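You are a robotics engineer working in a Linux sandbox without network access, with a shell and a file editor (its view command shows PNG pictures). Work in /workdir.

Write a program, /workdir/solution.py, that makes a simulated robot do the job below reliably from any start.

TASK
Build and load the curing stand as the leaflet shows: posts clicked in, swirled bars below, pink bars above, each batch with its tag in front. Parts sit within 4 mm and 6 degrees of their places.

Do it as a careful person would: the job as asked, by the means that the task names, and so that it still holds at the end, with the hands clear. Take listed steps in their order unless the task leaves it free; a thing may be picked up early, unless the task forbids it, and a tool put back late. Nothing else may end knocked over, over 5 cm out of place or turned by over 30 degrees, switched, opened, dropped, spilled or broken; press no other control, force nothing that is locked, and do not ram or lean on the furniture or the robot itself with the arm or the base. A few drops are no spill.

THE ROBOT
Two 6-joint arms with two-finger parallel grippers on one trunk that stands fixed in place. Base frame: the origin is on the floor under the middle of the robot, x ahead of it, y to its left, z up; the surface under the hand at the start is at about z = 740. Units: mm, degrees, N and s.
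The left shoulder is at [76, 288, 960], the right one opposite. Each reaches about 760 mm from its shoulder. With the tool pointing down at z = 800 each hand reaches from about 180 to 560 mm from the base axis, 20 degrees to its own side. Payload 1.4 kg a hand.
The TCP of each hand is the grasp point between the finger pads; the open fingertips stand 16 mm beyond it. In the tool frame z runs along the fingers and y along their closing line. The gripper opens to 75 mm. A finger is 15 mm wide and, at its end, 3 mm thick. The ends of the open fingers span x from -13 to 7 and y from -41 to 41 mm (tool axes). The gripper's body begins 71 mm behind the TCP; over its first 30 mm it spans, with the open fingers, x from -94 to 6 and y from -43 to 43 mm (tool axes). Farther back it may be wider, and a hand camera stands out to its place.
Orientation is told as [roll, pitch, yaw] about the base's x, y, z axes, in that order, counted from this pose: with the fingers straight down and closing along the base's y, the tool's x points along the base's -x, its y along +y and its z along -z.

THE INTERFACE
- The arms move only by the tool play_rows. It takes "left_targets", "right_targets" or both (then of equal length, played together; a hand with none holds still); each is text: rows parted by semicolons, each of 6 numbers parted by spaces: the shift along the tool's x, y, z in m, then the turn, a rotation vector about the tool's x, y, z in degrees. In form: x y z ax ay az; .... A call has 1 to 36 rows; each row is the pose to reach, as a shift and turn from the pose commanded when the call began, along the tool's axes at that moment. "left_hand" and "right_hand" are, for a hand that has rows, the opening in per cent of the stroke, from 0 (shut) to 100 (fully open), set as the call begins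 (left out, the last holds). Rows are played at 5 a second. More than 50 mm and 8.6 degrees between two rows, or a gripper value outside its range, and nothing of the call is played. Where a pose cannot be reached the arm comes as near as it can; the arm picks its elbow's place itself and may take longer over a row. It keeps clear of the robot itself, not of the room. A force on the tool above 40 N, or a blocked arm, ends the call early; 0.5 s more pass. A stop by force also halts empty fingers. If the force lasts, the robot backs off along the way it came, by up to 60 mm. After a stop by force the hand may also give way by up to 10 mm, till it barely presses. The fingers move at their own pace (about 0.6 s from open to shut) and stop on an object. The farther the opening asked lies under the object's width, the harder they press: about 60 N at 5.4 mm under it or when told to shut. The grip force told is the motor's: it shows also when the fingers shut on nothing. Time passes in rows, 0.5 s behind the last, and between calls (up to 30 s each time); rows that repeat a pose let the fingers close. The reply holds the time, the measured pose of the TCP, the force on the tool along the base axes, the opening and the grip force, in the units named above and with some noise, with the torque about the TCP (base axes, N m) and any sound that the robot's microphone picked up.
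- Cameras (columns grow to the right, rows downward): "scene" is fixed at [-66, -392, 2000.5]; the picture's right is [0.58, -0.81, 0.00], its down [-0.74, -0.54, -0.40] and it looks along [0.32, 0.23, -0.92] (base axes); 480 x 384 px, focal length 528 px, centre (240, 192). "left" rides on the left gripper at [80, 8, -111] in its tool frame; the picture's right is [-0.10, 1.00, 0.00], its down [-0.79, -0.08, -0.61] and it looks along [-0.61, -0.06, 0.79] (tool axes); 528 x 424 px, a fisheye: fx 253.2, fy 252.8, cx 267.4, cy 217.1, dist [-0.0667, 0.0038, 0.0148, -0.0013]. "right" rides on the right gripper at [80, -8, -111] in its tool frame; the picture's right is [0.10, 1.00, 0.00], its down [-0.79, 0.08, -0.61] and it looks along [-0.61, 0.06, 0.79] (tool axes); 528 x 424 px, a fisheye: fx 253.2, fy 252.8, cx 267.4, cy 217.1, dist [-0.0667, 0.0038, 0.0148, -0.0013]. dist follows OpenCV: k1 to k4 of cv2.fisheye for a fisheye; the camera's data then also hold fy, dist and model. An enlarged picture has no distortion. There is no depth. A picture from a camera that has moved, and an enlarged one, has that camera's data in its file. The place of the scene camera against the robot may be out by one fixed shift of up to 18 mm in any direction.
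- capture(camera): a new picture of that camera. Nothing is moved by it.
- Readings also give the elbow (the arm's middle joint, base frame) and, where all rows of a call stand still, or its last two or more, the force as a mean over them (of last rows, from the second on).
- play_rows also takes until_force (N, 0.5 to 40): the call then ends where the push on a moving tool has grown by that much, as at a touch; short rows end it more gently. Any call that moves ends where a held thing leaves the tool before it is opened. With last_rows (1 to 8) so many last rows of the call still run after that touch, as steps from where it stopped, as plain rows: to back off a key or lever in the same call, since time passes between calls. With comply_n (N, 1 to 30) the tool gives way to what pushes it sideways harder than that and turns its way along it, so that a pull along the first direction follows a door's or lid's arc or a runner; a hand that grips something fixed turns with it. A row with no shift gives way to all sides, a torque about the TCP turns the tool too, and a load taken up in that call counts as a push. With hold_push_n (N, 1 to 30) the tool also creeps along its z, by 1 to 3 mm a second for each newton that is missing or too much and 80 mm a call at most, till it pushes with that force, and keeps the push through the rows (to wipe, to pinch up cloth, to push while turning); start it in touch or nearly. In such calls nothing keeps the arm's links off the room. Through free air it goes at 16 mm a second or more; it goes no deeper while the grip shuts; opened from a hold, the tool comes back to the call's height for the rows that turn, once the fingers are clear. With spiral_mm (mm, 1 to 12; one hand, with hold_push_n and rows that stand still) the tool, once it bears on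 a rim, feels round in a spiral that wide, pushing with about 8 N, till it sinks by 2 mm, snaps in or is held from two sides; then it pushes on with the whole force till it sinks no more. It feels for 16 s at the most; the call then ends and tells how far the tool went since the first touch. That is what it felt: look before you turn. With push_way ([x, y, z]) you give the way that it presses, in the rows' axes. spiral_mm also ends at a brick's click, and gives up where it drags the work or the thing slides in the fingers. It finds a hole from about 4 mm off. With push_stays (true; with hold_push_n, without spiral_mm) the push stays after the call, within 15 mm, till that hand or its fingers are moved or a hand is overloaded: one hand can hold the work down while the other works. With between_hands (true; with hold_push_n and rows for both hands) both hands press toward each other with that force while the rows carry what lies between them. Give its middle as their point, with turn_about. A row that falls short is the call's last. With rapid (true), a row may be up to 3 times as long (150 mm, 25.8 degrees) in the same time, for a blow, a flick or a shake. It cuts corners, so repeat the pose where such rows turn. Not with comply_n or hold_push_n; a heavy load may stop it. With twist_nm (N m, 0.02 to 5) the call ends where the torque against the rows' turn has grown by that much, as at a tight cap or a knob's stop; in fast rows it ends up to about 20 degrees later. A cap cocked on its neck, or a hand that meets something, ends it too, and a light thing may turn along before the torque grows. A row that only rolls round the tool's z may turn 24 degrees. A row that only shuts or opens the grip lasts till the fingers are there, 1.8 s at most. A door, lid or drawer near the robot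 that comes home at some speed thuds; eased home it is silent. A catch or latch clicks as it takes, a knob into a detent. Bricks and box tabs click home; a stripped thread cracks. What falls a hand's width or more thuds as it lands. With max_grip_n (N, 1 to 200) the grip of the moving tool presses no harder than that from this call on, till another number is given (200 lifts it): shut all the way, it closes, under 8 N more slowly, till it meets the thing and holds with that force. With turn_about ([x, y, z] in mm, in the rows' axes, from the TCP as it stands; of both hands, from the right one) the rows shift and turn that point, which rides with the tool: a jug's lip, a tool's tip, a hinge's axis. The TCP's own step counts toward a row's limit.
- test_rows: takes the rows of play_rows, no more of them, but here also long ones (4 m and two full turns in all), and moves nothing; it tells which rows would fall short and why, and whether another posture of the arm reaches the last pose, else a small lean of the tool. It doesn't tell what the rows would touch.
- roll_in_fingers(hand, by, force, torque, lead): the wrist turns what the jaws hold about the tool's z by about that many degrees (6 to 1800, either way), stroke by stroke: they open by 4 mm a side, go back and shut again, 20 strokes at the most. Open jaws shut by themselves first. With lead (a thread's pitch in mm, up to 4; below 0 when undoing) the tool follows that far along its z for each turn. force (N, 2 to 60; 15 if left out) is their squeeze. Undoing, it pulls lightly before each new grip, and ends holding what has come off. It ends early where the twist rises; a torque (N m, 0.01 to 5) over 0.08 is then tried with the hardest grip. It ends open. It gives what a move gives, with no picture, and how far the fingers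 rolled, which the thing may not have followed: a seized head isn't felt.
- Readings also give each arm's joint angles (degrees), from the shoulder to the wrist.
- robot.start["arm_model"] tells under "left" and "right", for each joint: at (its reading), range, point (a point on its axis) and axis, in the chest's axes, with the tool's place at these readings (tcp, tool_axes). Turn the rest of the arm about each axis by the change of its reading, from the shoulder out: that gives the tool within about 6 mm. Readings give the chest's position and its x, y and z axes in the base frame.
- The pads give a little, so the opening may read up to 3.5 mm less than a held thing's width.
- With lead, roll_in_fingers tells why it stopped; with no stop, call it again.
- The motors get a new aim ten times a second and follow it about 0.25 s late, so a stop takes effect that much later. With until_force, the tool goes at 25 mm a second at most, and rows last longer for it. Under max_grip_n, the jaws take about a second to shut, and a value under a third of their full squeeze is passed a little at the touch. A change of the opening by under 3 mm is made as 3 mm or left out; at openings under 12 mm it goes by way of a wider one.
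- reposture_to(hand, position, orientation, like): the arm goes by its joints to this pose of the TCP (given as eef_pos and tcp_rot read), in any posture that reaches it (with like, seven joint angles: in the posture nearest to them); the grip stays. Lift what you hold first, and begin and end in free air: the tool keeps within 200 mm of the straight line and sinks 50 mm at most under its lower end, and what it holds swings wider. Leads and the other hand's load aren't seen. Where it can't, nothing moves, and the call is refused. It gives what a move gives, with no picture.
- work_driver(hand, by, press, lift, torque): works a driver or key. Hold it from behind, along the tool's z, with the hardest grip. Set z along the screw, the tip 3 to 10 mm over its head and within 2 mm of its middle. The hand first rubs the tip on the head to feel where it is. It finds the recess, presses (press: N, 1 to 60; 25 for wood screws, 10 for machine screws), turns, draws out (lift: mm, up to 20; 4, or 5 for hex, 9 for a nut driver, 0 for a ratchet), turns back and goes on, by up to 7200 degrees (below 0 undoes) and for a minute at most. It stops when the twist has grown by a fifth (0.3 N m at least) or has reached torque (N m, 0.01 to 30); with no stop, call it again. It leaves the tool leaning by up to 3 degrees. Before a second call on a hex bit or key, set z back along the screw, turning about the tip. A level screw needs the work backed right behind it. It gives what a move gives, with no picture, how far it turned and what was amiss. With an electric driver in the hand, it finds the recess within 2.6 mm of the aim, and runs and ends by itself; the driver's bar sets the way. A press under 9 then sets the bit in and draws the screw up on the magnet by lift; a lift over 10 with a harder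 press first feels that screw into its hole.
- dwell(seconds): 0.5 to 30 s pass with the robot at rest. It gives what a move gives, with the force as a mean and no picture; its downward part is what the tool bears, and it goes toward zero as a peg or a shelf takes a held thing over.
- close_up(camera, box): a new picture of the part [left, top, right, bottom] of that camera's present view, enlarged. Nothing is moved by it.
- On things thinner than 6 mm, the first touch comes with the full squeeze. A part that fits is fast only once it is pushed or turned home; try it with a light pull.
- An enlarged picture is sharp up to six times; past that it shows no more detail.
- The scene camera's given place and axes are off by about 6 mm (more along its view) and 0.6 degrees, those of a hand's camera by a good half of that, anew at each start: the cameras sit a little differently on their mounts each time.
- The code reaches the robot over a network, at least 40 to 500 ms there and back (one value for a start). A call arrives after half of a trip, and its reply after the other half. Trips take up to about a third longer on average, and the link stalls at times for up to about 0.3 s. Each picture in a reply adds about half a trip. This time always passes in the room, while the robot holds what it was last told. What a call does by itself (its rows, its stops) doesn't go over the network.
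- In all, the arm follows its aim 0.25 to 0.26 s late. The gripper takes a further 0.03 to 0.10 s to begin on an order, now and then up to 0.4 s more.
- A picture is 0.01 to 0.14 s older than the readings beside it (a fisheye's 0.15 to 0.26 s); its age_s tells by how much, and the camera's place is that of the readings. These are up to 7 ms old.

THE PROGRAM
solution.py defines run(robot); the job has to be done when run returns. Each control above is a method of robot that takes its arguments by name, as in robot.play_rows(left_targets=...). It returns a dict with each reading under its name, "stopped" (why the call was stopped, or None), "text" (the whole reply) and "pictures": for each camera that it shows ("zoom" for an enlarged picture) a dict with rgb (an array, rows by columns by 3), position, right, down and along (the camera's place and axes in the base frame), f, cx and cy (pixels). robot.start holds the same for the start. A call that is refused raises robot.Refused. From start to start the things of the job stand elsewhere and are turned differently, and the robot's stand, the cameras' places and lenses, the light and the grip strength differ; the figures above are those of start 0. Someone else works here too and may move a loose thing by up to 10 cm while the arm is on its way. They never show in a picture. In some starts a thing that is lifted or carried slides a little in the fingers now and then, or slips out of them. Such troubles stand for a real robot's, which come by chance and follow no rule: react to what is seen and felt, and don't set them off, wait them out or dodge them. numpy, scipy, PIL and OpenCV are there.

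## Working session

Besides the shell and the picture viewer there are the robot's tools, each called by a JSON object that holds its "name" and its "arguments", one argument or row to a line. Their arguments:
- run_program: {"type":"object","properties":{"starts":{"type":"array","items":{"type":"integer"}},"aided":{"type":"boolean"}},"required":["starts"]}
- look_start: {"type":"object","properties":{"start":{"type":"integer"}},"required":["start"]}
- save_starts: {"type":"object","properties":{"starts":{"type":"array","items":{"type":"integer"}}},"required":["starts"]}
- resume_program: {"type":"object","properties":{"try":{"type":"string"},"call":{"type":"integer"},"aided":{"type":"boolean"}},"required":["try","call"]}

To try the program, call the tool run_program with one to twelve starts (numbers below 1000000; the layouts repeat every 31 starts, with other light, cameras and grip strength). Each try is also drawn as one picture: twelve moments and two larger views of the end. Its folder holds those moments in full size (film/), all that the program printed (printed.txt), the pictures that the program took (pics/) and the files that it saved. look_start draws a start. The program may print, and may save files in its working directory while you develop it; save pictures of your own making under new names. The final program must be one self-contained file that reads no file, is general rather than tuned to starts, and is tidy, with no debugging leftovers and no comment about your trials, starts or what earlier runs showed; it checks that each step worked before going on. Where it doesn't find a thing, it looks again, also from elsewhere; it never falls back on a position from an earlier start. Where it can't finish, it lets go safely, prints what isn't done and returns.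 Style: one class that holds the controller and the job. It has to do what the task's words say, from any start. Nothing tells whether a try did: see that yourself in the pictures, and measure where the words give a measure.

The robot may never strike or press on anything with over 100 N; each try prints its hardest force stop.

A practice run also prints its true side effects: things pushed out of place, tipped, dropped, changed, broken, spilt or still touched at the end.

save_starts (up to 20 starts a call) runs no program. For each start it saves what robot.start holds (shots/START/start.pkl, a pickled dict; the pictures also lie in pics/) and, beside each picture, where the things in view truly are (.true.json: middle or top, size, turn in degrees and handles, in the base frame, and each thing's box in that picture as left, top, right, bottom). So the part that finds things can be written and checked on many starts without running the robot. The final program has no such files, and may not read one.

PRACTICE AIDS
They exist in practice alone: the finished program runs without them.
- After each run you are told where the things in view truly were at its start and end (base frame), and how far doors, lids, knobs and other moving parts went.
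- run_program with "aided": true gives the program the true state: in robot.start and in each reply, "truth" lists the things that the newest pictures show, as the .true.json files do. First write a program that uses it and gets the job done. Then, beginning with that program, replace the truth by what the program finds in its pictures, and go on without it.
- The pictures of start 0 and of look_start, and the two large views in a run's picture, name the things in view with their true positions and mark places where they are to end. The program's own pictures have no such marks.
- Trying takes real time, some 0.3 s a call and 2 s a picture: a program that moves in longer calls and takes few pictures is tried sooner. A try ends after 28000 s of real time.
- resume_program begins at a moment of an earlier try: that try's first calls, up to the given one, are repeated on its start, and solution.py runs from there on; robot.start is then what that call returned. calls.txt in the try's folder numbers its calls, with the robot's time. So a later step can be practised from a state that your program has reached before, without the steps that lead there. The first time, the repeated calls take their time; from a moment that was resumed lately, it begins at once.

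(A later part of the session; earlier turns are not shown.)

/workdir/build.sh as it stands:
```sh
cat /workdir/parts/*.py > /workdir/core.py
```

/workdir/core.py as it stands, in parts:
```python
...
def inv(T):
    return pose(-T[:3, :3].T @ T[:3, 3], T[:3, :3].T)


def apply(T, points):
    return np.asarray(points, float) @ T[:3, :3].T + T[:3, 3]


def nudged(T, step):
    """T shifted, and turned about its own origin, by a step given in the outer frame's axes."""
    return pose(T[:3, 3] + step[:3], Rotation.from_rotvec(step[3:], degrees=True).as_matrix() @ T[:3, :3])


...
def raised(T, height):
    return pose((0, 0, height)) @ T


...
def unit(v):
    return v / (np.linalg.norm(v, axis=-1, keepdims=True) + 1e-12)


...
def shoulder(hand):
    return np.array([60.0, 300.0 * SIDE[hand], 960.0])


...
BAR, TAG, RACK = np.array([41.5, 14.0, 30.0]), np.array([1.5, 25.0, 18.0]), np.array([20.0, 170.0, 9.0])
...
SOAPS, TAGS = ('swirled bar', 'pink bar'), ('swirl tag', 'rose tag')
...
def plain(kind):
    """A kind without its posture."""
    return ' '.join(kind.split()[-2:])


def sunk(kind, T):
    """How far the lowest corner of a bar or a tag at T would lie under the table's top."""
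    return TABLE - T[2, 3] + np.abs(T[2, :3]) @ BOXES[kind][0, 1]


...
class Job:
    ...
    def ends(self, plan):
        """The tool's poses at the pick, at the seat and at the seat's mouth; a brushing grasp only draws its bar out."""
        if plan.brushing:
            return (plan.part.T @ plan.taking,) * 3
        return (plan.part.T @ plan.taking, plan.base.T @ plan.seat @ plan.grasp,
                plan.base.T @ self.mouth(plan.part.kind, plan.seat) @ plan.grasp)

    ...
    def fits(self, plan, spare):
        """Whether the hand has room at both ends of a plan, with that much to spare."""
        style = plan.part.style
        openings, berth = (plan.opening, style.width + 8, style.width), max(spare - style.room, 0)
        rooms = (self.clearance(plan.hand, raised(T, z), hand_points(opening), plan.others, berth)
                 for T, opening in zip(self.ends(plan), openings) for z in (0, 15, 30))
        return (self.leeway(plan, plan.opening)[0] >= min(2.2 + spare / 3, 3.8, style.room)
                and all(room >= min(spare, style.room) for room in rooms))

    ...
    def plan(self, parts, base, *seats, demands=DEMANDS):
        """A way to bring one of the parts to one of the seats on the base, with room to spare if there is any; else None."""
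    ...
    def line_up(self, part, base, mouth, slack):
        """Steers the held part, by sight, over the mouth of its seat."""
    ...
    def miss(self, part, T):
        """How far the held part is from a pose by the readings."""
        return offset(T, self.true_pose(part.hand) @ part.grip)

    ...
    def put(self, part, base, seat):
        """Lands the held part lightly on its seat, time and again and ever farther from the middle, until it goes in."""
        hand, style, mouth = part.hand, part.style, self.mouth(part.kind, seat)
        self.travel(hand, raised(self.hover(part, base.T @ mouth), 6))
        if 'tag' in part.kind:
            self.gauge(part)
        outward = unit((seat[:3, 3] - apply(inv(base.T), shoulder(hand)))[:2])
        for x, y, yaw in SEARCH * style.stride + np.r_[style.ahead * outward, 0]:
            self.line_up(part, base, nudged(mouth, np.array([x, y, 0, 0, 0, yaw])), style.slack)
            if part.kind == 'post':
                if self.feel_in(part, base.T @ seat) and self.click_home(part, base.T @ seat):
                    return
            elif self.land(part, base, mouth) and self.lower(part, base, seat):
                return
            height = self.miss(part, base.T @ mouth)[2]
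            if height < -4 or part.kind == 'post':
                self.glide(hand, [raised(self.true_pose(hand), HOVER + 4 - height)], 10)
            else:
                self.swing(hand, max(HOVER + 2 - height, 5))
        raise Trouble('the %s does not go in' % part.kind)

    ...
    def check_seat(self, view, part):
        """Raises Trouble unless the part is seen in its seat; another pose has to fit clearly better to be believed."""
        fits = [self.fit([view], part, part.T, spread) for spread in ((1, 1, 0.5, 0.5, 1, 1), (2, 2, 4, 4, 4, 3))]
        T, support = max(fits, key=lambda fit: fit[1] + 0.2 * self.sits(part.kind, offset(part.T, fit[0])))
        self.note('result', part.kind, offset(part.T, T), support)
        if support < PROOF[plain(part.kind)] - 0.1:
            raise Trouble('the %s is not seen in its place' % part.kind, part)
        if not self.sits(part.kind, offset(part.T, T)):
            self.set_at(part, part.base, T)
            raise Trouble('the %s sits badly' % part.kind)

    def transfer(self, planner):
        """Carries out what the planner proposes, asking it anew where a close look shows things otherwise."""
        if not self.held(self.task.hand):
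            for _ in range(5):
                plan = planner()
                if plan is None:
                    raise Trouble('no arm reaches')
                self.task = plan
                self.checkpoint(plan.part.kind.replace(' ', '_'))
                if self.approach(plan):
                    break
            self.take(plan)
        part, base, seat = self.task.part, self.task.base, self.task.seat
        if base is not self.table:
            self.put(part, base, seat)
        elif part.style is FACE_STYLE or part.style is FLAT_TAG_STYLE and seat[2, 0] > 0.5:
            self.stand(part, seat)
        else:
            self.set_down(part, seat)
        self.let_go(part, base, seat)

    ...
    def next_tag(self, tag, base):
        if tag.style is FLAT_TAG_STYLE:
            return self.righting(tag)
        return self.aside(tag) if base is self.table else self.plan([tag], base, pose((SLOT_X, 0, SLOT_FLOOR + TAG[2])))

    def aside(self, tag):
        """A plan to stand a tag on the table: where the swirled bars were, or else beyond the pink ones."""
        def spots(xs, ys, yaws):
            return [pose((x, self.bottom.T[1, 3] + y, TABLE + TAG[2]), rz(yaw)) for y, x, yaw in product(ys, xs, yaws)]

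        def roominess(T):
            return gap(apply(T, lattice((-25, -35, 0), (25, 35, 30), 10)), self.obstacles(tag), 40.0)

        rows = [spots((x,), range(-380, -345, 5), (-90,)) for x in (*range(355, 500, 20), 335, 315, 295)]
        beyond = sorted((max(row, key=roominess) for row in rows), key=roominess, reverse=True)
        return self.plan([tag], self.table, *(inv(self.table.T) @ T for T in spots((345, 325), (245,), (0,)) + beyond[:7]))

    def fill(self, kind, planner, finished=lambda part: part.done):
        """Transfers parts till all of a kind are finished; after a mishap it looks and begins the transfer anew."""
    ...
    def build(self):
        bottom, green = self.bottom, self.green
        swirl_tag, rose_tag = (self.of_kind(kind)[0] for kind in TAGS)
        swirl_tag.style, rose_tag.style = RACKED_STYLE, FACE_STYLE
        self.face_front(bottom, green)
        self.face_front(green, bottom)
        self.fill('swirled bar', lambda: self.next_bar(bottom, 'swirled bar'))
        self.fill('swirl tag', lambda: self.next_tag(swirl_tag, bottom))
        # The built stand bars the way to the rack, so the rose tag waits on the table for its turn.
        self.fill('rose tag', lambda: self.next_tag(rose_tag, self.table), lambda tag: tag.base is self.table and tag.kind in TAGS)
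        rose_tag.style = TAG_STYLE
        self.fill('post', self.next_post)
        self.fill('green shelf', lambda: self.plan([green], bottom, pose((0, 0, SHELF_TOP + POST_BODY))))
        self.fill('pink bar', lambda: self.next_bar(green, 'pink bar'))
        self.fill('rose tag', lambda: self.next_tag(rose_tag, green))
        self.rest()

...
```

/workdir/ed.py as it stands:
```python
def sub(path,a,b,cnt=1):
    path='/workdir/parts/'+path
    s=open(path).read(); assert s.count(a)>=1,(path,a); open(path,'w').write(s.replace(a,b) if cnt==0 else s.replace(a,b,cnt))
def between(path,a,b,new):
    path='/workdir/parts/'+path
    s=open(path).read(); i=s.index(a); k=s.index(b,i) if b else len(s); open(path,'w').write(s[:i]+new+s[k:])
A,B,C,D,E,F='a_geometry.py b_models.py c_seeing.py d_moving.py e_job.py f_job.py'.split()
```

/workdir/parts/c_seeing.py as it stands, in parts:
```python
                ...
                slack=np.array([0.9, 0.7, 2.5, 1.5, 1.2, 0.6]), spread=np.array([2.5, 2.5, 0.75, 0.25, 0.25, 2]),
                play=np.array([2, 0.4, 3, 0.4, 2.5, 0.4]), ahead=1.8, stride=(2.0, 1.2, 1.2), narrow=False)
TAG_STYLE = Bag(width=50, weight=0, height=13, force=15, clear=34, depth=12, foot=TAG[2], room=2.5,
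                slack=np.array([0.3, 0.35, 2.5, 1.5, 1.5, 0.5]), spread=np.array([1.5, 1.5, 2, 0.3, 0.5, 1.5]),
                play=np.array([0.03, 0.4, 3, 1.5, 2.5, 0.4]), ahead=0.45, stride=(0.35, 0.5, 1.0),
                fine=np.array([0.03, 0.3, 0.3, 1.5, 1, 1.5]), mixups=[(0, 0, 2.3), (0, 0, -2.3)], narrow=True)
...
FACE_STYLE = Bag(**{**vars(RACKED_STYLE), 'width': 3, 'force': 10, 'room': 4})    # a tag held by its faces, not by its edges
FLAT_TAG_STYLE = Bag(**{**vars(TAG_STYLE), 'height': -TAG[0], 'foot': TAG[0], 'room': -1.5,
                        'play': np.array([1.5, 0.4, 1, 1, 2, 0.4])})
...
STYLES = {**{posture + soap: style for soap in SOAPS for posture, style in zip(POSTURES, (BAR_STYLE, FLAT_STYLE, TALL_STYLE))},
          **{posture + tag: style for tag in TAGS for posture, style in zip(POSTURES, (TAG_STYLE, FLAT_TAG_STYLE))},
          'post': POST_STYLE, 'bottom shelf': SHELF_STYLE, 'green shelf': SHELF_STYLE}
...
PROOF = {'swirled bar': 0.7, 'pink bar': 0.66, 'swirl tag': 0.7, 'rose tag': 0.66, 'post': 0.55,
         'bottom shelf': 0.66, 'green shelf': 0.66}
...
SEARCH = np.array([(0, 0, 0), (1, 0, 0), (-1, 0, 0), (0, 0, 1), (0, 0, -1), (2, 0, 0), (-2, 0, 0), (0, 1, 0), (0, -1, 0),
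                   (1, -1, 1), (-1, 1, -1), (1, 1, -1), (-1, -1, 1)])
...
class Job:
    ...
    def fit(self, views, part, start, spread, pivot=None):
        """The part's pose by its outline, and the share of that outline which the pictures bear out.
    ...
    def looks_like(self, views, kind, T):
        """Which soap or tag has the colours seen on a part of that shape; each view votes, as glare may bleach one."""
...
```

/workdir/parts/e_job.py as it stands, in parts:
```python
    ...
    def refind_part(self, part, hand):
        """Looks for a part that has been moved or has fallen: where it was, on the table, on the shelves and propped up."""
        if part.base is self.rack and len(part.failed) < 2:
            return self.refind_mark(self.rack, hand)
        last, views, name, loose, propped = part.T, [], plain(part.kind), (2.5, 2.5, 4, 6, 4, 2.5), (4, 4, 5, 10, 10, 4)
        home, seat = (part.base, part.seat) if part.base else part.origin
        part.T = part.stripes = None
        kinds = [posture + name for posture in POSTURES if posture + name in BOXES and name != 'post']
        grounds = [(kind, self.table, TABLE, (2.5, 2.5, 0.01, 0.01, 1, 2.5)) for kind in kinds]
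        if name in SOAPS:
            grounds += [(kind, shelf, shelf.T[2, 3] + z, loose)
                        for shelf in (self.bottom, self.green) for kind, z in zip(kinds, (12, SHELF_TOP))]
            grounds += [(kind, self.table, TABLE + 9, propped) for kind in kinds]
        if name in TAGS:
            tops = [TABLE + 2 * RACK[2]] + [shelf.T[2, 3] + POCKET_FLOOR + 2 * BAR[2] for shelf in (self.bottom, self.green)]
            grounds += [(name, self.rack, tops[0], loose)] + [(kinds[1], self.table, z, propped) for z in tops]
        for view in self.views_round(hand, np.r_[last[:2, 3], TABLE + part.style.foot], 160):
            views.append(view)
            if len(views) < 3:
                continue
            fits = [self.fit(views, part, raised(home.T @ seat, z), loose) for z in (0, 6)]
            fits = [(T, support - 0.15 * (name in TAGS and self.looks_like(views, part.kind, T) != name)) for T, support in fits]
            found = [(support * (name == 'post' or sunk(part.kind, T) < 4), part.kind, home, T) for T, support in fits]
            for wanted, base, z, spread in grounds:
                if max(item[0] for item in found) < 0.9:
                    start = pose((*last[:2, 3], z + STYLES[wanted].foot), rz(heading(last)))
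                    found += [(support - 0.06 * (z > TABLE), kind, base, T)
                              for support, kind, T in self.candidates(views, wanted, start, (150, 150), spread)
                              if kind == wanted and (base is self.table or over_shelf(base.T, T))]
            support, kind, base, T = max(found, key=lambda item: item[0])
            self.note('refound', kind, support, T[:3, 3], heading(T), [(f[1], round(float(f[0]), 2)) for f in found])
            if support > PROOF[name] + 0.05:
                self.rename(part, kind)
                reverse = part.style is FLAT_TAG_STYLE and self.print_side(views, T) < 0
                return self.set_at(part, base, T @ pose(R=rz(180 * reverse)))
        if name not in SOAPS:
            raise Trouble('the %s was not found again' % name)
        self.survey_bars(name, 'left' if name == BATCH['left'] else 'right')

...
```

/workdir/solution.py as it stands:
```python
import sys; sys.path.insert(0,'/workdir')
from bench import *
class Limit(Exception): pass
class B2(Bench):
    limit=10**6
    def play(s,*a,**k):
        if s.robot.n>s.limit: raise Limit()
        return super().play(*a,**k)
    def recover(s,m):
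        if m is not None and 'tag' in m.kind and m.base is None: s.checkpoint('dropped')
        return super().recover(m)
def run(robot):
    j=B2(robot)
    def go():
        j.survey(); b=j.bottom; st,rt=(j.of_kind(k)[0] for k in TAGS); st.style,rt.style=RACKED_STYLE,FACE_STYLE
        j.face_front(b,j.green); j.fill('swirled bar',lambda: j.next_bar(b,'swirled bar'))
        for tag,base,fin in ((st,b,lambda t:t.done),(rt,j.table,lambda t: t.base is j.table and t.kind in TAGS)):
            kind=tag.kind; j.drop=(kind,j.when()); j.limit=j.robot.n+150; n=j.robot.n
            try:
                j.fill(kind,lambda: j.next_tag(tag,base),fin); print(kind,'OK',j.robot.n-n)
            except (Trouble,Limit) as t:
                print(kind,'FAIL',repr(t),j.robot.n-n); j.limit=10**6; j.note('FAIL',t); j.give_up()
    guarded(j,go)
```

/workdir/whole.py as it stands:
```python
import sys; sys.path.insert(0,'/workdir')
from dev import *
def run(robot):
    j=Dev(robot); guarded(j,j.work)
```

```bash
cd /workdir; cp -r parts parts_bak20; cat > e48.py <<'EOF'
from ed import *
# landing drift
sub(F,'''        """Lands the held part lightly on its seat, time and again and ever farther from the middle, until it goes in."""
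''','''        """Lands the held part lightly on its seat, time and again and ever farther from the middle, until it goes in.

        It aims ahead by as much as it is expected, and then found, to drift on the way down."""
''')
sub(F,'''        outward = unit((seat[:3, 3] - apply(inv(base.T), shoulder(hand)))[:2])
        for x, y, yaw in SEARCH * style.stride + np.r_[style.ahead * outward, 0]:
            self.line_up(part, base, nudged(mouth, np.array([x, y, 0, 0, 0, yaw])), style.slack)
''','''        lead = style.ahead * unit((seat[:3, 3] - apply(inv(base.T), shoulder(hand)))[:2])
        for x, y, yaw in np.r_[SEARCH, 1.8 * SEARCH] * style.stride:
            self.line_up(part, base, nudged(mouth, np.r_[lead + (x, y), 0, 0, 0, yaw]), style.slack)
''')
sub(F,'''            height = self.miss(part, base.T @ mouth)[2]
            if height < -4''','''            *drift, height = self.miss(part, base.T @ mouth)[:3] - (x, y, 0)
            if not style.narrow:
                lead = np.clip(lead - 0.6 * np.array(drift), -3, 3)
            if height < -4''')
sub(C,"ahead=1.8, stride","ahead=(1.6, 1.1), stride")
# tags
sub(C,"'foot': TAG[0], 'room': -1.5,","'foot': TAG[0], 'room': 4,")
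sub(F,'''        openings, berth = (plan.opening, style.width + 8, style.width), max(spare - style.room, 0)
''','''        openings, berth = (plan.opening, style.width + 8, style.width), max(spare - style.room, 0)
        heights = (4.5 * (style is FLAT_TAG_STYLE), 15, 30)     # for a flat tag the fingertips have to touch the ground
''')
sub(F,"for T, opening in zip(self.ends(plan), openings) for z in (0, 15, 30))","for T, opening in zip(self.ends(plan), openings) for z in heights)")
sub(E,'''        home, seat = (part.base, part.seat) if part.base else part.origin
''','''        homes = [(part.base, part.seat)] if part.base else [part.origin]
        if name in TAGS and part.kind == name and self.task.part is part:
            homes.append((self.task.base, self.task.seat))
''')
sub(E,'''            fits = [self.fit(views, part, raised(home.T @ seat, z), loose) for z in (0, 6)]
            fits = [(T, support - 0.15 * (name in TAGS and self.looks_like(views, part.kind, T) != name)) for T, support in fits]
            found = [(support * (name == 'post' or sunk(part.kind, T) < 4), part.kind, home, T) for T, support in fits]
''','''            found = []
            for (home, seat), z in product(homes, (0, 6)):
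                T, support = self.fit(views, part, raised(home.T @ seat, z), loose)
                support -= 0.1 * (name in TAGS and self.looks_like(views, part.kind, T) != name)
                found.append((support * (name == 'post' or sunk(part.kind, T) < 4), part.kind, home, T))
''')
sub(E,"            if support > PROOF[name] + 0.05:","            if support > (0.83 if name in TAGS else PROOF[name] + 0.05):")
sub(F,"        if support < PROOF[plain(part.kind)] - 0.1:","        if support < (0.78 if part.kind in TAGS and part.base is self.table else PROOF[plain(part.kind)] - 0.1):")
sub(F,'''        self.fill('rose tag', lambda: self.next_tag(rose_tag, self.table), lambda tag: tag.base is self.table and tag.kind in TAGS)
        rose_tag.style = TAG_STYLE
''','''        self.fill('rose tag', lambda: self.next_tag(rose_tag, self.table), self.parked)
        rose_tag.style = STYLES[rose_tag.kind]
''')
sub(F,'''    def aside(self, tag):''','''    def parked(self, tag):
        return tag.base is self.table and abs(tag.T[1, 3] - self.bottom.T[1, 3]) > 205

    def aside(self, tag):''')
EOF
python3 e48.py; sh build.sh; grep -n "self.task =" parts/*.py; grep -n "def rename" -A4 parts/e_job.py; grep -h " result rose tag" runs/06[1-8]*/log.txt | awk '{print $NF}' | sort -n | head -20 | tr '\n' ' '; echo; grep -h "refound.* tag" runs/0[4-6][0-8]*/log.txt | cut -c1-120
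```

```text
parts/c_seeing.py:85:        self.parts, self.task = [], Bag(hand='right')
parts/f_job.py:489:                self.task = plan
143:    def rename(part, kind):
144-        if kind != part.kind:
145-            part.kind, part.style, part.failed = kind, STYLES[kind], []
146-
147-    def of_kind(self, kind):
0.86 0.89 0.89 0.90 0.91 0.91 0.93 0.93 0.94 0.94 0.95 0.95 0.95 0.95 0.95 0.95 0.95 0.95 0.96 0.96 
203 421 refound swirl tag 0 None
205 428 refound swirl tag 0 None
207 434 refound swirl tag 0 None
260 500 refound swirl tag 0.53 [605.7 46.1 756.0] -7.30 [('swirl tag', 0.0), ('swirl tag', 0.53)]
262 506 refound swirl tag 0.60 [605.6 46.0 755.9] -7.27 [('swirl tag', 0.0), ('swirl tag', 0.6)]
264 513 refound swirl tag 0.64 [605.5 46.0 756.0] -7.19 [('swirl tag', 0.62), ('swirl tag', 0.64)]
247 464 refound swirl tag 0.83 [499.6 43.4 758.0] 1.25 [('swirl tag', 0.55), ('swirl tag', 0.63), ('swirl tag', 0.83)]
235 478 refound swirl tag 0.73 [564.6 163.0 763.3] 3.11 [('swirl tag', 0.71), ('swirl tag', 0.73)]
237 485 refound swirl tag 0.71 [564.6 162.7 763.0] 4.02 [('swirl tag', 0.71), ('swirl tag', 0.71)]
239 493 refound swirl tag 0.71 [564.4 162.6 763.2] 3.58 [('swirl tag', 0.69), ('swirl tag', 0.71)]
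```

```bash
cd /workdir; python3 - <<'EOF'
from ed import *
sub(F,"elif part.style is FACE_STYLE or part.style is FLAT_TAG_STYLE and seat[2, 0] > 0.5:","elif part.kind in TAGS or part.style is FLAT_TAG_STYLE and seat[2, 0] > 0.5:")
EOF
sh build.sh; python3 -c "import core"; cp whole.py solution.py
```

```text
(no output)
```

{"name": "run_program", "arguments": {
  "starts": [2,224,238,240,241,242,243,244,245,246,247,248]
}}

```text
start 2: the program ran to its end; ended at 1434 s after 702 calls; force stops 0; side effects: none; picture: runs/077_start2/film.png
truly, at the start (base frame, mm): bottom slatted shelf middle [415.0, -20.0, 748.0], turned -90.0 degrees; green-ended shelf middle [267.0, -7.0, 748.0], turned -90.0 degrees; swirled soap bar middle [199.0, 224.0, 770.0], turned -78.0 degrees; swirled soap bar middle [279.0, 245.0, 770.0], turned -85.0 degrees; swirled soap bar middle [339.0, 235.0, 770.0], turned -92.0 degrees; swirled soap bar middle [395.0, 262.0, 770.0], turned -81.0 degrees; swirled soap bar middle [450.0, 240.0, 770.0], turned -95.0 degrees; swirled soap bar middle [562.0, 241.0, 770.0], turned -77.0 degrees; batch tag middle [525.0, 100.0, 764.0], turned -87.0 degrees; rose clay soap bar middle [200.0, -275.0, 770.0], turned -95.0 degrees; rose clay soap bar middle [278.0, -255.0, 770.0], turned -85.0 degrees; rose clay soap bar middle [338.0, -300.0, 770.0], turned -92.0 degrees; rose clay soap bar middle [397.0, -304.0, 770.0], turned -86.0 degrees; rose clay soap bar middle [450.0, -297.0, 770.0], turned -87.0 degrees; rose clay soap bar middle [519.0, -273.0, 770.0], turned -93.0 degrees; batch tag middle [537.0, -170.0, 764.0], turned -87.0 degrees
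truly, at the end (base frame, mm): bottom slatted shelf middle [415.0, -20.0, 748.0], turned -90.0 degrees; green-ended shelf middle [415.0, -20.0, 851.0], turned -90.0 degrees; swirled soap bar middle [423.0, 101.0, 778.0], turned 0.0 degrees; swirled soap bar middle [425.0, -140.0, 778.0], turned 180.0 degrees; swirled soap bar middle [424.0, -93.0, 778.0], turned 0.0 degrees; swirled soap bar middle [423.0, -43.0, 778.0], turned 0.0 degrees; swirled soap bar middle [424.0, 4.0, 778.0], turned 0.0 degrees; swirled soap bar middle [423.0, 51.0, 778.0], turned 0.0 degrees; batch tag middle [358.0, -20.0, 763.0], turned -90.0 degrees; rose clay soap bar middle [423.0, -138.0, 880.0], turned 180.0 degrees; rose clay soap bar middle [426.0, 100.0, 880.0], turned 1.0 degrees; rose clay soap bar middle [423.0, 53.0, 880.0], turned -180.0 degrees; rose clay soap bar middle [423.0, 5.0, 880.0], turned -180.0 degrees; rose clay soap bar middle [422.0, -44.0, 880.0], turned -180.0 degrees; rose clay soap bar middle [423.0, -92.0, 880.0], turned 0.0 degrees; batch tag middle [358.0, -19.0, 865.0], turned -90.0 degrees
The stand is built and loaded.

start 224: the program ran to its end; ended at 1198 s after 672 calls; force stops 0; side effects: none; picture: runs/077_start224/film.png
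truly, at the start (base frame, mm): bottom slatted shelf middle [413.0, -81.0, 748.0], turned -94.0 degrees; green-ended shelf middle [240.0, -80.0, 748.0], turned -88.0 degrees; swirled soap bar middle [211.0, 163.0, 770.0], turned -90.0 degrees; swirled soap bar middle [262.0, 151.0, 770.0], turned -94.0 degrees; swirled soap bar middle [343.0, 186.0, 770.0], turned -91.0 degrees; swirled soap bar middle [391.0, 204.0, 770.0], turned -94.0 degrees; swirled soap bar middle [446.0, 172.0, 770.0], turned -79.0 degrees; swirled soap bar middle [526.0, 193.0, 770.0], turned -77.0 degrees; batch tag middle [547.0, 79.0, 764.0], turned -94.0 degrees; rose clay soap bar middle [209.0, -362.0, 770.0], turned -104.0 degrees; rose clay soap bar middle [267.0, -352.0, 770.0], turned -95.0 degrees; rose clay soap bar middle [314.0, -323.0, 770.0], turned -90.0 degrees; rose clay soap bar middle [370.0, -334.0, 770.0], turned -88.0 degrees; rose clay soap bar middle [447.0, -346.0, 770.0], turned -92.0 degrees; rose clay soap bar middle [519.0, -315.0, 770.0], turned -112.0 degrees; batch tag middle [529.0, -190.0, 764.0], turned -94.0 degrees
truly, at the end (base frame, mm): bottom slatted shelf middle [413.0, -81.0, 748.0], turned -94.0 degrees; green-ended shelf middle [413.0, -80.0, 851.0], turned -94.0 degrees; swirled soap bar middle [423.0, -57.0, 778.0], turned -4.0 degrees; swirled soap bar middle [412.0, -202.0, 778.0], turned 176.0 degrees; swirled soap bar middle [417.0, -153.0, 778.0], turned 177.0 degrees; swirled soap bar middle [419.0, -104.0, 778.0], turned -4.0 degrees; swirled soap bar middle [426.0, -10.0, 778.0], turned -4.0 degrees; swirled soap bar middle [428.0, 39.0, 778.0], turned -4.0 degrees; batch tag middle [356.0, -77.0, 763.0], turned -93.0 degrees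; rose clay soap bar middle [426.0, -9.0, 880.0], turned -4.0 degrees; rose clay soap bar middle [429.0, 40.0, 880.0], turned -3.0 degrees; rose clay soap bar middle [423.0, -57.0, 880.0], turned -3.0 degrees; rose clay soap bar middle [420.0, -105.0, 880.0], turned -3.0 degrees; rose clay soap bar middle [417.0, -152.0, 880.0], turned -3.0 degrees; rose clay soap bar middle [413.0, -200.0, 880.0], turned 177.0 degrees; batch tag middle [357.0, -76.0, 865.0], turned -94.0 degrees
The stand is built and loaded.

start 238: the program ran to its end; ended at 1361 s after 753 calls; force stops 0; side effects: none; picture: runs/077_start238/film.png
truly, at the start (base frame, mm): bottom slatted shelf middle [403.0, 20.0, 748.0], turned -90.0 degrees; green-ended shelf middle [251.0, 40.0, 748.0], turned -90.0 degrees; swirled soap bar middle [190.0, 305.0, 770.0], turned -85.0 degrees; swirled soap bar middle [277.0, 313.0, 770.0], turned -103.0 degrees; swirled soap bar middle [334.0, 275.0, 770.0], turned -88.0 degrees; swirled soap bar middle [391.0, 271.0, 770.0], turned -85.0 degrees; swirled soap bar middle [454.0, 295.0, 770.0], turned -91.0 degrees; swirled soap bar middle [543.0, 313.0, 770.0], turned -83.0 degrees; batch tag middle [533.0, 175.0, 764.0], turned -89.0 degrees; rose clay soap bar middle [208.0, -210.0, 770.0], turned -117.0 degrees; rose clay soap bar middle [276.0, -218.0, 770.0], turned -91.0 degrees; rose clay soap bar middle [326.0, -262.0, 770.0], turned -98.0 degrees; rose clay soap bar middle [390.0, -251.0, 770.0], turned -97.0 degrees; rose clay soap bar middle [447.0, -219.0, 770.0], turned -85.0 degrees; rose clay soap bar middle [527.0, -231.0, 770.0], turned -103.0 degrees; batch tag middle [539.0, -95.0, 764.0], turned -89.0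 degrees
truly, at the end (base frame, mm): bottom slatted shelf middle [404.0, 20.0, 748.0], turned -90.0 degrees; green-ended shelf middle [404.0, 20.0, 851.0], turned -90.0 degrees; swirled soap bar middle [412.0, 141.0, 778.0], turned 180.0 degrees; swirled soap bar middle [411.0, -101.0, 778.0], turned 179.0 degrees; swirled soap bar middle [411.0, -51.0, 778.0], turned -1.0 degrees; swirled soap bar middle [412.0, -4.0, 778.0], turned -1.0 degrees; swirled soap bar middle [412.0, 44.0, 778.0], turned 0.0 degrees; swirled soap bar middle [411.0, 92.0, 778.0], turned 0.0 degrees; batch tag middle [348.0, 21.0, 763.0], turned -90.0 degrees; rose clay soap bar middle [412.0, 141.0, 880.0], turned 0.0 degrees; rose clay soap bar middle [415.0, 93.0, 880.0], turned -1.0 degrees; rose clay soap bar middle [413.0, 44.0, 880.0], turned -180.0 degrees; rose clay soap bar middle [411.0, -5.0, 880.0], turned -180.0 degrees; rose clay soap bar middle [411.0, -54.0, 880.0], turned 0.0 degrees; rose clay soap bar middle [412.0, -100.0, 880.0], turned 180.0 degrees; batch tag middle [348.0, 21.0, 865.0], turned -90.0 degrees
The stand is built and loaded.

start 240: the program ran to its end; ended at 1315 s after 767 calls; force stops 0; side effects: none; picture: runs/077_start240/film.png
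truly, at the start (base frame, mm): bottom slatted shelf middle [465.0, 95.0, 748.0], turned -90.0 degrees; green-ended shelf middle [300.0, 74.0, 748.0], turned -94.0 degrees; swirled soap bar middle [263.0, 310.0, 770.0], turned -89.0 degrees; swirled soap bar middle [330.0, 369.0, 770.0], turned -87.0 degrees; swirled soap bar middle [383.0, 330.0, 770.0], turned -81.0 degrees; swirled soap bar middle [450.0, 355.0, 770.0], turned -82.0 degrees; swirled soap bar middle [512.0, 326.0, 770.0], turned -86.0 degrees; swirled soap bar middle [586.0, 316.0, 770.0], turned -67.0 degrees; batch tag middle [574.0, 204.0, 764.0], turned -84.0 degrees; rose clay soap bar middle [251.0, -218.0, 770.0], turned -60.0 degrees; rose clay soap bar middle [325.0, -199.0, 770.0], turned -87.0 degrees; rose clay soap bar middle [374.0, -165.0, 770.0], turned -90.0 degrees; rose clay soap bar middle [436.0, -145.0, 770.0], turned -98.0 degrees; rose clay soap bar middle [488.0, -149.0, 770.0], turned -85.0 degrees; rose clay soap bar middle [543.0, -180.0, 770.0], turned -91.0 degrees; batch tag middle [602.0, -65.0, 764.0], turned -84.0 degrees
truly, at the end (base frame, mm): bottom slatted shelf middle [465.0, 95.0, 748.0], turned -90.0 degrees; green-ended shelf middle [465.0, 95.0, 851.0], turned -90.0 degrees; swirled soap bar middle [475.0, -25.0, 778.0], turned 0.0 degrees; swirled soap bar middle [472.0, 24.0, 778.0], turned 0.0 degrees; swirled soap bar middle [474.0, 70.0, 778.0], turned 0.0 degrees; swirled soap bar middle [473.0, 118.0, 778.0], turned 0.0 degrees; swirled soap bar middle [474.0, 165.0, 778.0], turned 0.0 degrees; swirled soap bar middle [472.0, 214.0, 778.0], turned -1.0 degrees; batch tag middle [408.0, 96.0, 763.0], turned -91.0 degrees; rose clay soap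 bar middle [472.0, 216.0, 880.0], turned 0.0 degrees; rose clay soap bar middle [473.0, 167.0, 880.0], turned 0.0 degrees; rose clay soap bar middle [474.0, 119.0, 880.0], turned 0.0 degrees; rose clay soap bar middle [473.0, 72.0, 880.0], turned -180.0 degrees; rose clay soap bar middle [473.0, 23.0, 880.0], turned -180.0 degrees; rose clay soap bar middle [473.0, -24.0, 880.0], turned -180.0 degrees; batch tag middle [409.0, 94.0, 865.0], turned -90.0 degrees
The stand is built and loaded.

start 241: the program ran to its end; ended at 1276 s after 731 calls; force stops 0; side effects: none; picture: runs/077_start241/film.png
truly, at the start (base frame, mm): bottom slatted shelf middle [405.0, -28.0, 748.0], turned -89.0 degrees; green-ended shelf middle [242.0, -25.0, 748.0], turned -91.0 degrees; swirled soap bar middle [213.0, 265.0, 770.0], turned -88.0 degrees; swirled soap bar middle [273.0, 227.0, 770.0], turned -77.0 degrees; swirled soap bar middle [330.0, 226.0, 770.0], turned -87.0 degrees; swirled soap bar middle [388.0, 237.0, 770.0], turned -108.0 degrees; swirled soap bar middle [450.0, 237.0, 770.0], turned -84.0 degrees; swirled soap bar middle [551.0, 243.0, 770.0], turned -71.0 degrees; batch tag middle [516.0, 121.0, 764.0], turned -90.0 degrees; rose clay soap bar middle [218.0, -265.0, 770.0], turned -99.0 degrees; rose clay soap bar middle [274.0, -279.0, 770.0], turned -91.0 degrees; rose clay soap bar middle [339.0, -311.0, 770.0], turned -92.0 degrees; rose clay soap bar middle [386.0, -261.0, 770.0], turned -87.0 degrees; rose clay soap bar middle [456.0, -317.0, 770.0], turned -87.0 degrees; rose clay soap bar middle [507.0, -312.0, 770.0], turned -95.0 degrees; batch tag middle [515.0, -149.0, 764.0], turned -90.0 degrees
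truly, at the end (base frame, mm): bottom slatted shelf middle [405.0, -28.0, 748.0], turned -89.0 degrees; green-ended shelf middle [405.0, -28.0, 851.0], turned -89.0 degrees; swirled soap bar middle [417.0, -149.0, 778.0], turned -178.0 degrees; swirled soap bar middle [414.0, -99.0, 778.0], turned 1.0 degrees; swirled soap bar middle [414.0, -52.0, 778.0], turned 1.0 degrees; swirled soap bar middle [414.0, -5.0, 778.0], turned -179.0 degrees; swirled soap bar middle [413.0, 44.0, 778.0], turned 1.0 degrees; swirled soap bar middle [411.0, 91.0, 778.0], turned 1.0 degrees; batch tag middle [349.0, -29.0, 763.0], turned -89.0 degrees; rose clay soap bar middle [411.0, 93.0, 880.0], turned -179.0 degrees; rose clay soap bar middle [411.0, 44.0, 880.0], turned 2.0 degrees; rose clay soap bar middle [412.0, -5.0, 880.0], turned -178.0 degrees; rose clay soap bar middle [413.0, -52.0, 880.0], turned 2.0 degrees; rose clay soap bar middle [414.0, -100.0, 880.0], turned 2.0 degrees; rose clay soap bar middle [416.0, -148.0, 880.0], turned -178.0 degrees; batch tag middle [348.0, -29.0, 865.0], turned -89.0 degrees
The stand is built and loaded.

start 242: the program ran to its end; ended at 1333 s after 735 calls; force stops 0; side effects: none; picture: runs/077_start242/film.png
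truly, at the start (base frame, mm): bottom slatted shelf middle [455.0, 29.0, 748.0], turned -89.0 degrees; green-ended shelf middle [289.0, 23.0, 748.0], turned -92.0 degrees; swirled soap bar middle [240.0, 285.0, 770.0], turned -87.0 degrees; swirled soap bar middle [321.0, 311.0, 770.0], turned -67.0 degrees; swirled soap bar middle [387.0, 259.0, 770.0], turned -100.0 degrees; swirled soap bar middle [444.0, 292.0, 770.0], turned -91.0 degrees; swirled soap bar middle [496.0, 261.0, 770.0], turned -96.0 degrees; swirled soap bar middle [583.0, 306.0, 770.0], turned -92.0 degrees; batch tag middle [575.0, 173.0, 764.0], turned -89.0 degrees; rose clay soap bar middle [242.0, -232.0, 770.0], turned -74.0 degrees; rose clay soap bar middle [326.0, -276.0, 770.0], turned -82.0 degrees; rose clay soap bar middle [382.0, -240.0, 770.0], turned -95.0 degrees; rose clay soap bar middle [434.0, -256.0, 770.0], turned -84.0 degrees; rose clay soap bar middle [503.0, -264.0, 770.0], turned -110.0 degrees; rose clay soap bar middle [609.0, -241.0, 770.0], turned -87.0 degrees; batch tag middle [581.0, -97.0, 764.0], turned -89.0 degrees
truly, at the end (base frame, mm): bottom slatted shelf middle [455.0, 29.0, 748.0], turned -89.0 degrees; green-ended shelf middle [455.0, 29.0, 851.0], turned -89.0 degrees; swirled soap bar middle [464.0, -89.0, 778.0], turned 1.0 degrees; swirled soap bar middle [464.0, -41.0, 778.0], turned 1.0 degrees; swirled soap bar middle [463.0, 7.0, 778.0], turned -179.0 degrees; swirled soap bar middle [463.0, 53.0, 778.0], turned 1.0 degrees; swirled soap bar middle [461.0, 103.0, 778.0], turned -179.0 degrees; swirled soap bar middle [462.0, 150.0, 778.0], turned 1.0 degrees; batch tag middle [398.0, 29.0, 763.0], turned -90.0 degrees; rose clay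 soap bar middle [461.0, 101.0, 880.0], turned 1.0 degrees; rose clay soap bar middle [464.0, 148.0, 880.0], turned 0.0 degrees; rose clay soap bar middle [462.0, 53.0, 880.0], turned -179.0 degrees; rose clay soap bar middle [463.0, 4.0, 880.0], turned -179.0 degrees; rose clay soap bar middle [465.0, -44.0, 880.0], turned -179.0 degrees; rose clay soap bar middle [465.0, -90.0, 880.0], turned 1.0 degrees; batch tag middle [397.0, 27.0, 865.0], turned -89.0 degrees
The stand is built and loaded.

start 243: the program ran to its end; ended at 1328 s after 693 calls; force stops 0; side effects: none; picture: runs/077_start243/film.png
truly, at the start (base frame, mm): bottom slatted shelf middle [420.0, -74.0, 748.0], turned -90.0 degrees; green-ended shelf middle [268.0, -65.0, 748.0], turned -90.0 degrees; swirled soap bar middle [207.0, 181.0, 770.0], turned -94.0 degrees; swirled soap bar middle [268.0, 172.0, 770.0], turned -94.0 degrees; swirled soap bar middle [328.0, 173.0, 770.0], turned -75.0 degrees; swirled soap bar middle [385.0, 163.0, 770.0], turned -92.0 degrees; swirled soap bar middle [454.0, 193.0, 770.0], turned -104.0 degrees; swirled soap bar middle [589.0, 179.0, 770.0], turned -75.0 degrees; batch tag middle [525.0, 70.0, 764.0], turned -89.0 degrees; rose clay soap bar middle [210.0, -327.0, 770.0], turned -65.0 degrees; rose clay soap bar middle [278.0, -316.0, 770.0], turned -92.0 degrees; rose clay soap bar middle [334.0, -307.0, 770.0], turned -91.0 degrees; rose clay soap bar middle [390.0, -307.0, 770.0], turned -103.0 degrees; rose clay soap bar middle [452.0, -314.0, 770.0], turned -99.0 degrees; rose clay soap bar middle [523.0, -305.0, 770.0], turned -63.0 degrees; batch tag middle [532.0, -200.0, 764.0], turned -89.0 degrees
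truly, at the end (base frame, mm): bottom slatted shelf middle [419.0, -73.0, 748.0], turned -90.0 degrees; green-ended shelf middle [420.0, -73.0, 851.0], turned -90.0 degrees; swirled soap bar middle [429.0, -97.0, 778.0], turned -1.0 degrees; swirled soap bar middle [427.0, -194.0, 778.0], turned 180.0 degrees; swirled soap bar middle [425.0, -146.0, 778.0], turned 180.0 degrees; swirled soap bar middle [429.0, -50.0, 778.0], turned 0.0 degrees; swirled soap bar middle [426.0, 0.0, 778.0], turned 180.0 degrees; swirled soap bar middle [429.0, 47.0, 778.0], turned 0.0 degrees; batch tag middle [363.0, -73.0, 763.0], turned -90.0 degrees; rose clay soap bar middle [428.0, -192.0, 880.0], turned 0.0 degrees; rose clay soap bar middle [429.0, 48.0, 880.0], turned 0.0 degrees; rose clay soap bar middle [428.0, 1.0, 880.0], turned 0.0 degrees; rose clay soap bar middle [429.0, -47.0, 880.0], turned 0.0 degrees; rose clay soap bar middle [428.0, -96.0, 880.0], turned 0.0 degrees; rose clay soap bar middle [428.0, -144.0, 880.0], turned 1.0 degrees; batch tag middle [364.0, -72.0, 865.0], turned -91.0 degrees
The stand is built and loaded.

start 244: the program ran to its end; ended at 1502 s after 700 calls; force stops 0; side effects: none; picture: runs/077_start244/film.png
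truly, at the start (base frame, mm): bottom slatted shelf middle [462.0, 16.0, 748.0], turned -90.0 degrees; green-ended shelf middle [295.0, 29.0, 748.0], turned -90.0 degrees; swirled soap bar middle [254.0, 284.0, 770.0], turned -88.0 degrees; swirled soap bar middle [326.0, 291.0, 770.0], turned -95.0 degrees; swirled soap bar middle [383.0, 298.0, 770.0], turned -92.0 degrees; swirled soap bar middle [434.0, 300.0, 770.0], turned -99.0 degrees; swirled soap bar middle [504.0, 277.0, 770.0], turned -80.0 degrees; swirled soap bar middle [638.0, 285.0, 770.0], turned -72.0 degrees; batch tag middle [585.0, 179.0, 764.0], turned -91.0 degrees; rose clay soap bar middle [253.0, -207.0, 770.0], turned -80.0 degrees; rose clay soap bar middle [316.0, -221.0, 770.0], turned -81.0 degrees; rose clay soap bar middle [368.0, -246.0, 770.0], turned -88.0 degrees; rose clay soap bar middle [445.0, -237.0, 770.0], turned -95.0 degrees; rose clay soap bar middle [501.0, -233.0, 770.0], turned -94.0 degrees; rose clay soap bar middle [594.0, -211.0, 770.0], turned -75.0 degrees; batch tag middle [578.0, -91.0, 764.0], turned -91.0 degrees
truly, at the end (base frame, mm): bottom slatted shelf middle [462.0, 16.0, 748.0], turned -90.0 degrees; green-ended shelf middle [462.0, 16.0, 851.0], turned -90.0 degrees; swirled soap bar middle [469.0, -105.0, 778.0], turned 0.0 degrees; swirled soap bar middle [469.0, -57.0, 778.0], turned -180.0 degrees; swirled soap bar middle [472.0, -7.0, 778.0], turned 0.0 degrees; swirled soap bar middle [471.0, 39.0, 778.0], turned 180.0 degrees; swirled soap bar middle [471.0, 87.0, 778.0], turned 0.0 degrees; swirled soap bar middle [471.0, 136.0, 778.0], turned 0.0 degrees; batch tag middle [405.0, 16.0, 763.0], turned -91.0 degrees; rose clay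 soap bar middle [469.0, 137.0, 880.0], turned 0.0 degrees; rose clay soap bar middle [469.0, 88.0, 880.0], turned 0.0 degrees; rose clay soap bar middle [471.0, 41.0, 880.0], turned -180.0 degrees; rose clay soap bar middle [470.0, -7.0, 880.0], turned -180.0 degrees; rose clay soap bar middle [470.0, -54.0, 880.0], turned -180.0 degrees; rose clay soap bar middle [470.0, -103.0, 880.0], turned -179.0 degrees; batch tag middle [405.0, 16.0, 865.0], turned -90.0 degrees
The stand is built and loaded.

start 245: the program ran to its end; ended at 1530 s after 736 calls; force stops 0; side effects: none; picture: runs/077_start245/film.png
truly, at the start (base frame, mm): bottom slatted shelf middle [407.0, -55.0, 748.0], turned -91.0 degrees; green-ended shelf middle [242.0, -66.0, 748.0], turned -92.0 degrees; swirled soap bar middle [186.0, 178.0, 770.0], turned -97.0 degrees; swirled soap bar middle [275.0, 199.0, 770.0], turned -98.0 degrees; swirled soap bar middle [337.0, 194.0, 770.0], turned -84.0 degrees; swirled soap bar middle [394.0, 196.0, 770.0], turned -97.0 degrees; swirled soap bar middle [447.0, 177.0, 770.0], turned -84.0 degrees; swirled soap bar middle [620.0, 130.0, 770.0], turned -102.0 degrees; batch tag middle [517.0, 66.0, 764.0], turned -90.0 degrees; rose clay soap bar middle [200.0, -335.0, 770.0], turned -87.0 degrees; rose clay soap bar middle [269.0, -296.0, 770.0], turned -93.0 degrees; rose clay soap bar middle [332.0, -359.0, 770.0], turned -96.0 degrees; rose clay soap bar middle [399.0, -307.0, 770.0], turned -93.0 degrees; rose clay soap bar middle [450.0, -283.0, 770.0], turned -89.0 degrees; rose clay soap bar middle [533.0, -317.0, 770.0], turned -117.0 degrees; batch tag middle [516.0, -204.0, 764.0], turned -90.0 degrees
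truly, at the end (base frame, mm): bottom slatted shelf middle [407.0, -55.0, 748.0], turned -91.0 degrees; green-ended shelf middle [406.0, -55.0, 851.0], turned -91.0 degrees; swirled soap bar middle [415.0, 18.0, 778.0], turned 180.0 degrees; swirled soap bar middle [413.0, -175.0, 778.0], turned 180.0 degrees; swirled soap bar middle [413.0, -128.0, 778.0], turned 179.0 degrees; swirled soap bar middle [414.0, -78.0, 778.0], turned 179.0 degrees; swirled soap bar middle [416.0, -32.0, 778.0], turned -1.0 degrees; swirled soap bar middle [416.0, 67.0, 778.0], turned -1.0 degrees; batch tag middle [351.0, -54.0, 763.0], turned -91.0 degrees; rose clay soap bar middle [412.0, -174.0, 880.0], turned 180.0 degrees; rose clay soap bar middle [416.0, 67.0, 880.0], turned 180.0 degrees; rose clay soap bar middle [416.0, 18.0, 880.0], turned 180.0 degrees; rose clay soap bar middle [413.0, -29.0, 880.0], turned 0.0 degrees; rose clay soap bar middle [414.0, -79.0, 880.0], turned 0.0 degrees; rose clay soap bar middle [413.0, -127.0, 880.0], turned 180.0 degrees; batch tag middle [350.0, -53.0, 865.0], turned -91.0 degrees
The stand is built and loaded.

start 246: the program ran to its end; ended at 1299 s after 725 calls; force stops 0; side effects: none; picture: runs/077_start246/film.png
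truly, at the start (base frame, mm): bottom slatted shelf middle [407.0, -5.0, 748.0], turned -89.0 degrees; green-ended shelf middle [254.0, -20.0, 748.0], turned -90.0 degrees; swirled soap bar middle [186.0, 233.0, 770.0], turned -85.0 degrees; swirled soap bar middle [274.0, 255.0, 770.0], turned -75.0 degrees; swirled soap bar middle [339.0, 233.0, 770.0], turned -95.0 degrees; swirled soap bar middle [390.0, 261.0, 770.0], turned -91.0 degrees; swirled soap bar middle [437.0, 248.0, 770.0], turned -89.0 degrees; swirled soap bar middle [517.0, 249.0, 770.0], turned -97.0 degrees; batch tag middle [533.0, 115.0, 764.0], turned -90.0 degrees; rose clay soap bar middle [220.0, -295.0, 770.0], turned -86.0 degrees; rose clay soap bar middle [270.0, -275.0, 770.0], turned -95.0 degrees; rose clay soap bar middle [328.0, -253.0, 770.0], turned -103.0 degrees; rose clay soap bar middle [405.0, -265.0, 770.0], turned -88.0 degrees; rose clay soap bar middle [459.0, -237.0, 770.0], turned -96.0 degrees; rose clay soap bar middle [547.0, -296.0, 770.0], turned -74.0 degrees; batch tag middle [533.0, -155.0, 764.0], turned -90.0 degrees
truly, at the end (base frame, mm): bottom slatted shelf middle [407.0, -5.0, 748.0], turned -89.0 degrees; green-ended shelf middle [406.0, -5.0, 851.0], turned -89.0 degrees; swirled soap bar middle [415.0, 113.0, 778.0], turned -179.0 degrees; swirled soap bar middle [419.0, -124.0, 778.0], turned 0.0 degrees; swirled soap bar middle [416.0, -78.0, 778.0], turned 1.0 degrees; swirled soap bar middle [417.0, -29.0, 778.0], turned 1.0 degrees; swirled soap bar middle [414.0, 19.0, 778.0], turned 0.0 degrees; swirled soap bar middle [414.0, 67.0, 778.0], turned -179.0 degrees; batch tag middle [349.0, -5.0, 763.0], turned -89.0 degrees; rose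 clay soap bar middle [416.0, 66.0, 880.0], turned -180.0 degrees; rose clay soap bar middle [412.0, 116.0, 880.0], turned 1.0 degrees; rose clay soap bar middle [414.0, 19.0, 880.0], turned -179.0 degrees; rose clay soap bar middle [414.0, -29.0, 880.0], turned 1.0 degrees; rose clay soap bar middle [416.0, -76.0, 880.0], turned -179.0 degrees; rose clay soap bar middle [416.0, -123.0, 880.0], turned 1.0 degrees; batch tag middle [349.0, -5.0, 865.0], turned -90.0 degrees
The stand is built and loaded.

start 247: the program ran to its end; ended at 1286 s after 705 calls; force stops 0; side effects: none; picture: runs/077_start247/film.png
truly, at the start (base frame, mm): bottom slatted shelf middle [415.0, 80.0, 748.0], turned -90.0 degrees; green-ended shelf middle [240.0, 68.0, 748.0], turned -91.0 degrees; swirled soap bar middle [197.0, 332.0, 770.0], turned -107.0 degrees; swirled soap bar middle [282.0, 317.0, 770.0], turned -92.0 degrees; swirled soap bar middle [329.0, 322.0, 770.0], turned -87.0 degrees; swirled soap bar middle [386.0, 327.0, 770.0], turned -83.0 degrees; swirled soap bar middle [456.0, 365.0, 770.0], turned -93.0 degrees; swirled soap bar middle [535.0, 317.0, 770.0], turned -107.0 degrees; batch tag middle [536.0, 222.0, 764.0], turned -93.0 degrees; rose clay soap bar middle [199.0, -202.0, 770.0], turned -65.0 degrees; rose clay soap bar middle [273.0, -216.0, 770.0], turned -99.0 degrees; rose clay soap bar middle [345.0, -220.0, 770.0], turned -90.0 degrees; rose clay soap bar middle [392.0, -169.0, 770.0], turned -95.0 degrees; rose clay soap bar middle [448.0, -148.0, 770.0], turned -85.0 degrees; rose clay soap bar middle [562.0, -180.0, 770.0], turned -100.0 degrees; batch tag middle [519.0, -48.0, 764.0], turned -93.0 degrees
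truly, at the end (base frame, mm): bottom slatted shelf middle [415.0, 80.0, 748.0], turned -90.0 degrees; green-ended shelf middle [415.0, 79.0, 851.0], turned -90.0 degrees; swirled soap bar middle [425.0, 201.0, 778.0], turned 180.0 degrees; swirled soap bar middle [422.0, -40.0, 778.0], turned 0.0 degrees; swirled soap bar middle [422.0, 9.0, 778.0], turned 0.0 degrees; swirled soap bar middle [423.0, 56.0, 778.0], turned 0.0 degrees; swirled soap bar middle [423.0, 104.0, 778.0], turned 0.0 degrees; swirled soap bar middle [421.0, 153.0, 778.0], turned 180.0 degrees; batch tag middle [358.0, 81.0, 763.0], turned -90.0 degrees; rose clay soap bar middle [425.0, -40.0, 880.0], turned 180.0 degrees; rose clay soap bar middle [424.0, 201.0, 880.0], turned 0.0 degrees; rose clay soap bar middle [424.0, 152.0, 880.0], turned 0.0 degrees; rose clay soap bar middle [424.0, 105.0, 880.0], turned 180.0 degrees; rose clay soap bar middle [423.0, 54.0, 880.0], turned 180.0 degrees; rose clay soap bar middle [423.0, 6.0, 880.0], turned 180.0 degrees; batch tag middle [359.0, 79.0, 865.0], turned -90.0 degrees
The stand is built and loaded.

start 248: the program ran to its end; ended at 1328 s after 669 calls; force stops 0; side effects: none; picture: runs/077_start248/film.png
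truly, at the start (base frame, mm): bottom slatted shelf middle [408.0, -118.0, 748.0], turned -92.0 degrees; green-ended shelf middle [243.0, -127.0, 748.0], turned -93.0 degrees; swirled soap bar middle [209.0, 144.0, 770.0], turned -111.0 degrees; swirled soap bar middle [273.0, 133.0, 770.0], turned -90.0 degrees; swirled soap bar middle [337.0, 144.0, 770.0], turned -81.0 degrees; swirled soap bar middle [403.0, 133.0, 770.0], turned -92.0 degrees; swirled soap bar middle [458.0, 150.0, 770.0], turned -94.0 degrees; swirled soap bar middle [528.0, 144.0, 770.0], turned -86.0 degrees; batch tag middle [538.0, 32.0, 764.0], turned -94.0 degrees; rose clay soap bar middle [210.0, -376.0, 770.0], turned -106.0 degrees; rose clay soap bar middle [267.0, -377.0, 770.0], turned -90.0 degrees; rose clay soap bar middle [330.0, -396.0, 770.0], turned -94.0 degrees; rose clay soap bar middle [389.0, -393.0, 770.0], turned -95.0 degrees; rose clay soap bar middle [450.0, -371.0, 770.0], turned -70.0 degrees; rose clay soap bar middle [523.0, -404.0, 770.0], turned -102.0 degrees; batch tag middle [520.0, -238.0, 764.0], turned -94.0 degrees
truly, at the end (base frame, mm): bottom slatted shelf middle [408.0, -118.0, 748.0], turned -92.0 degrees; green-ended shelf middle [408.0, -117.0, 851.0], turned -92.0 degrees; swirled soap bar middle [417.0, -94.0, 778.0], turned -2.0 degrees; swirled soap bar middle [414.0, -238.0, 778.0], turned 178.0 degrees; swirled soap bar middle [413.0, -192.0, 778.0], turned 178.0 degrees; swirled soap bar middle [415.0, -142.0, 778.0], turned 178.0 degrees; swirled soap bar middle [420.0, -47.0, 778.0], turned -2.0 degrees; swirled soap bar middle [418.0, 3.0, 778.0], turned -2.0 degrees; batch tag middle [351.0, -115.0, 763.0], turned -92.0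 degrees; rose clay soap bar middle [419.0, -45.0, 880.0], turned -2.0 degrees; rose clay soap bar middle [421.0, 4.0, 880.0], turned -2.0 degrees; rose clay soap bar middle [415.0, -94.0, 880.0], turned -1.0 degrees; rose clay soap bar middle [414.0, -142.0, 880.0], turned 178.0 degrees; rose clay soap bar middle [412.0, -190.0, 880.0], turned -2.0 degrees; rose clay soap bar middle [411.0, -237.0, 880.0], turned 178.0 degrees; batch tag middle [351.0, -116.0, 865.0], turned -92.0 degrees
The stand is built and loaded.
```

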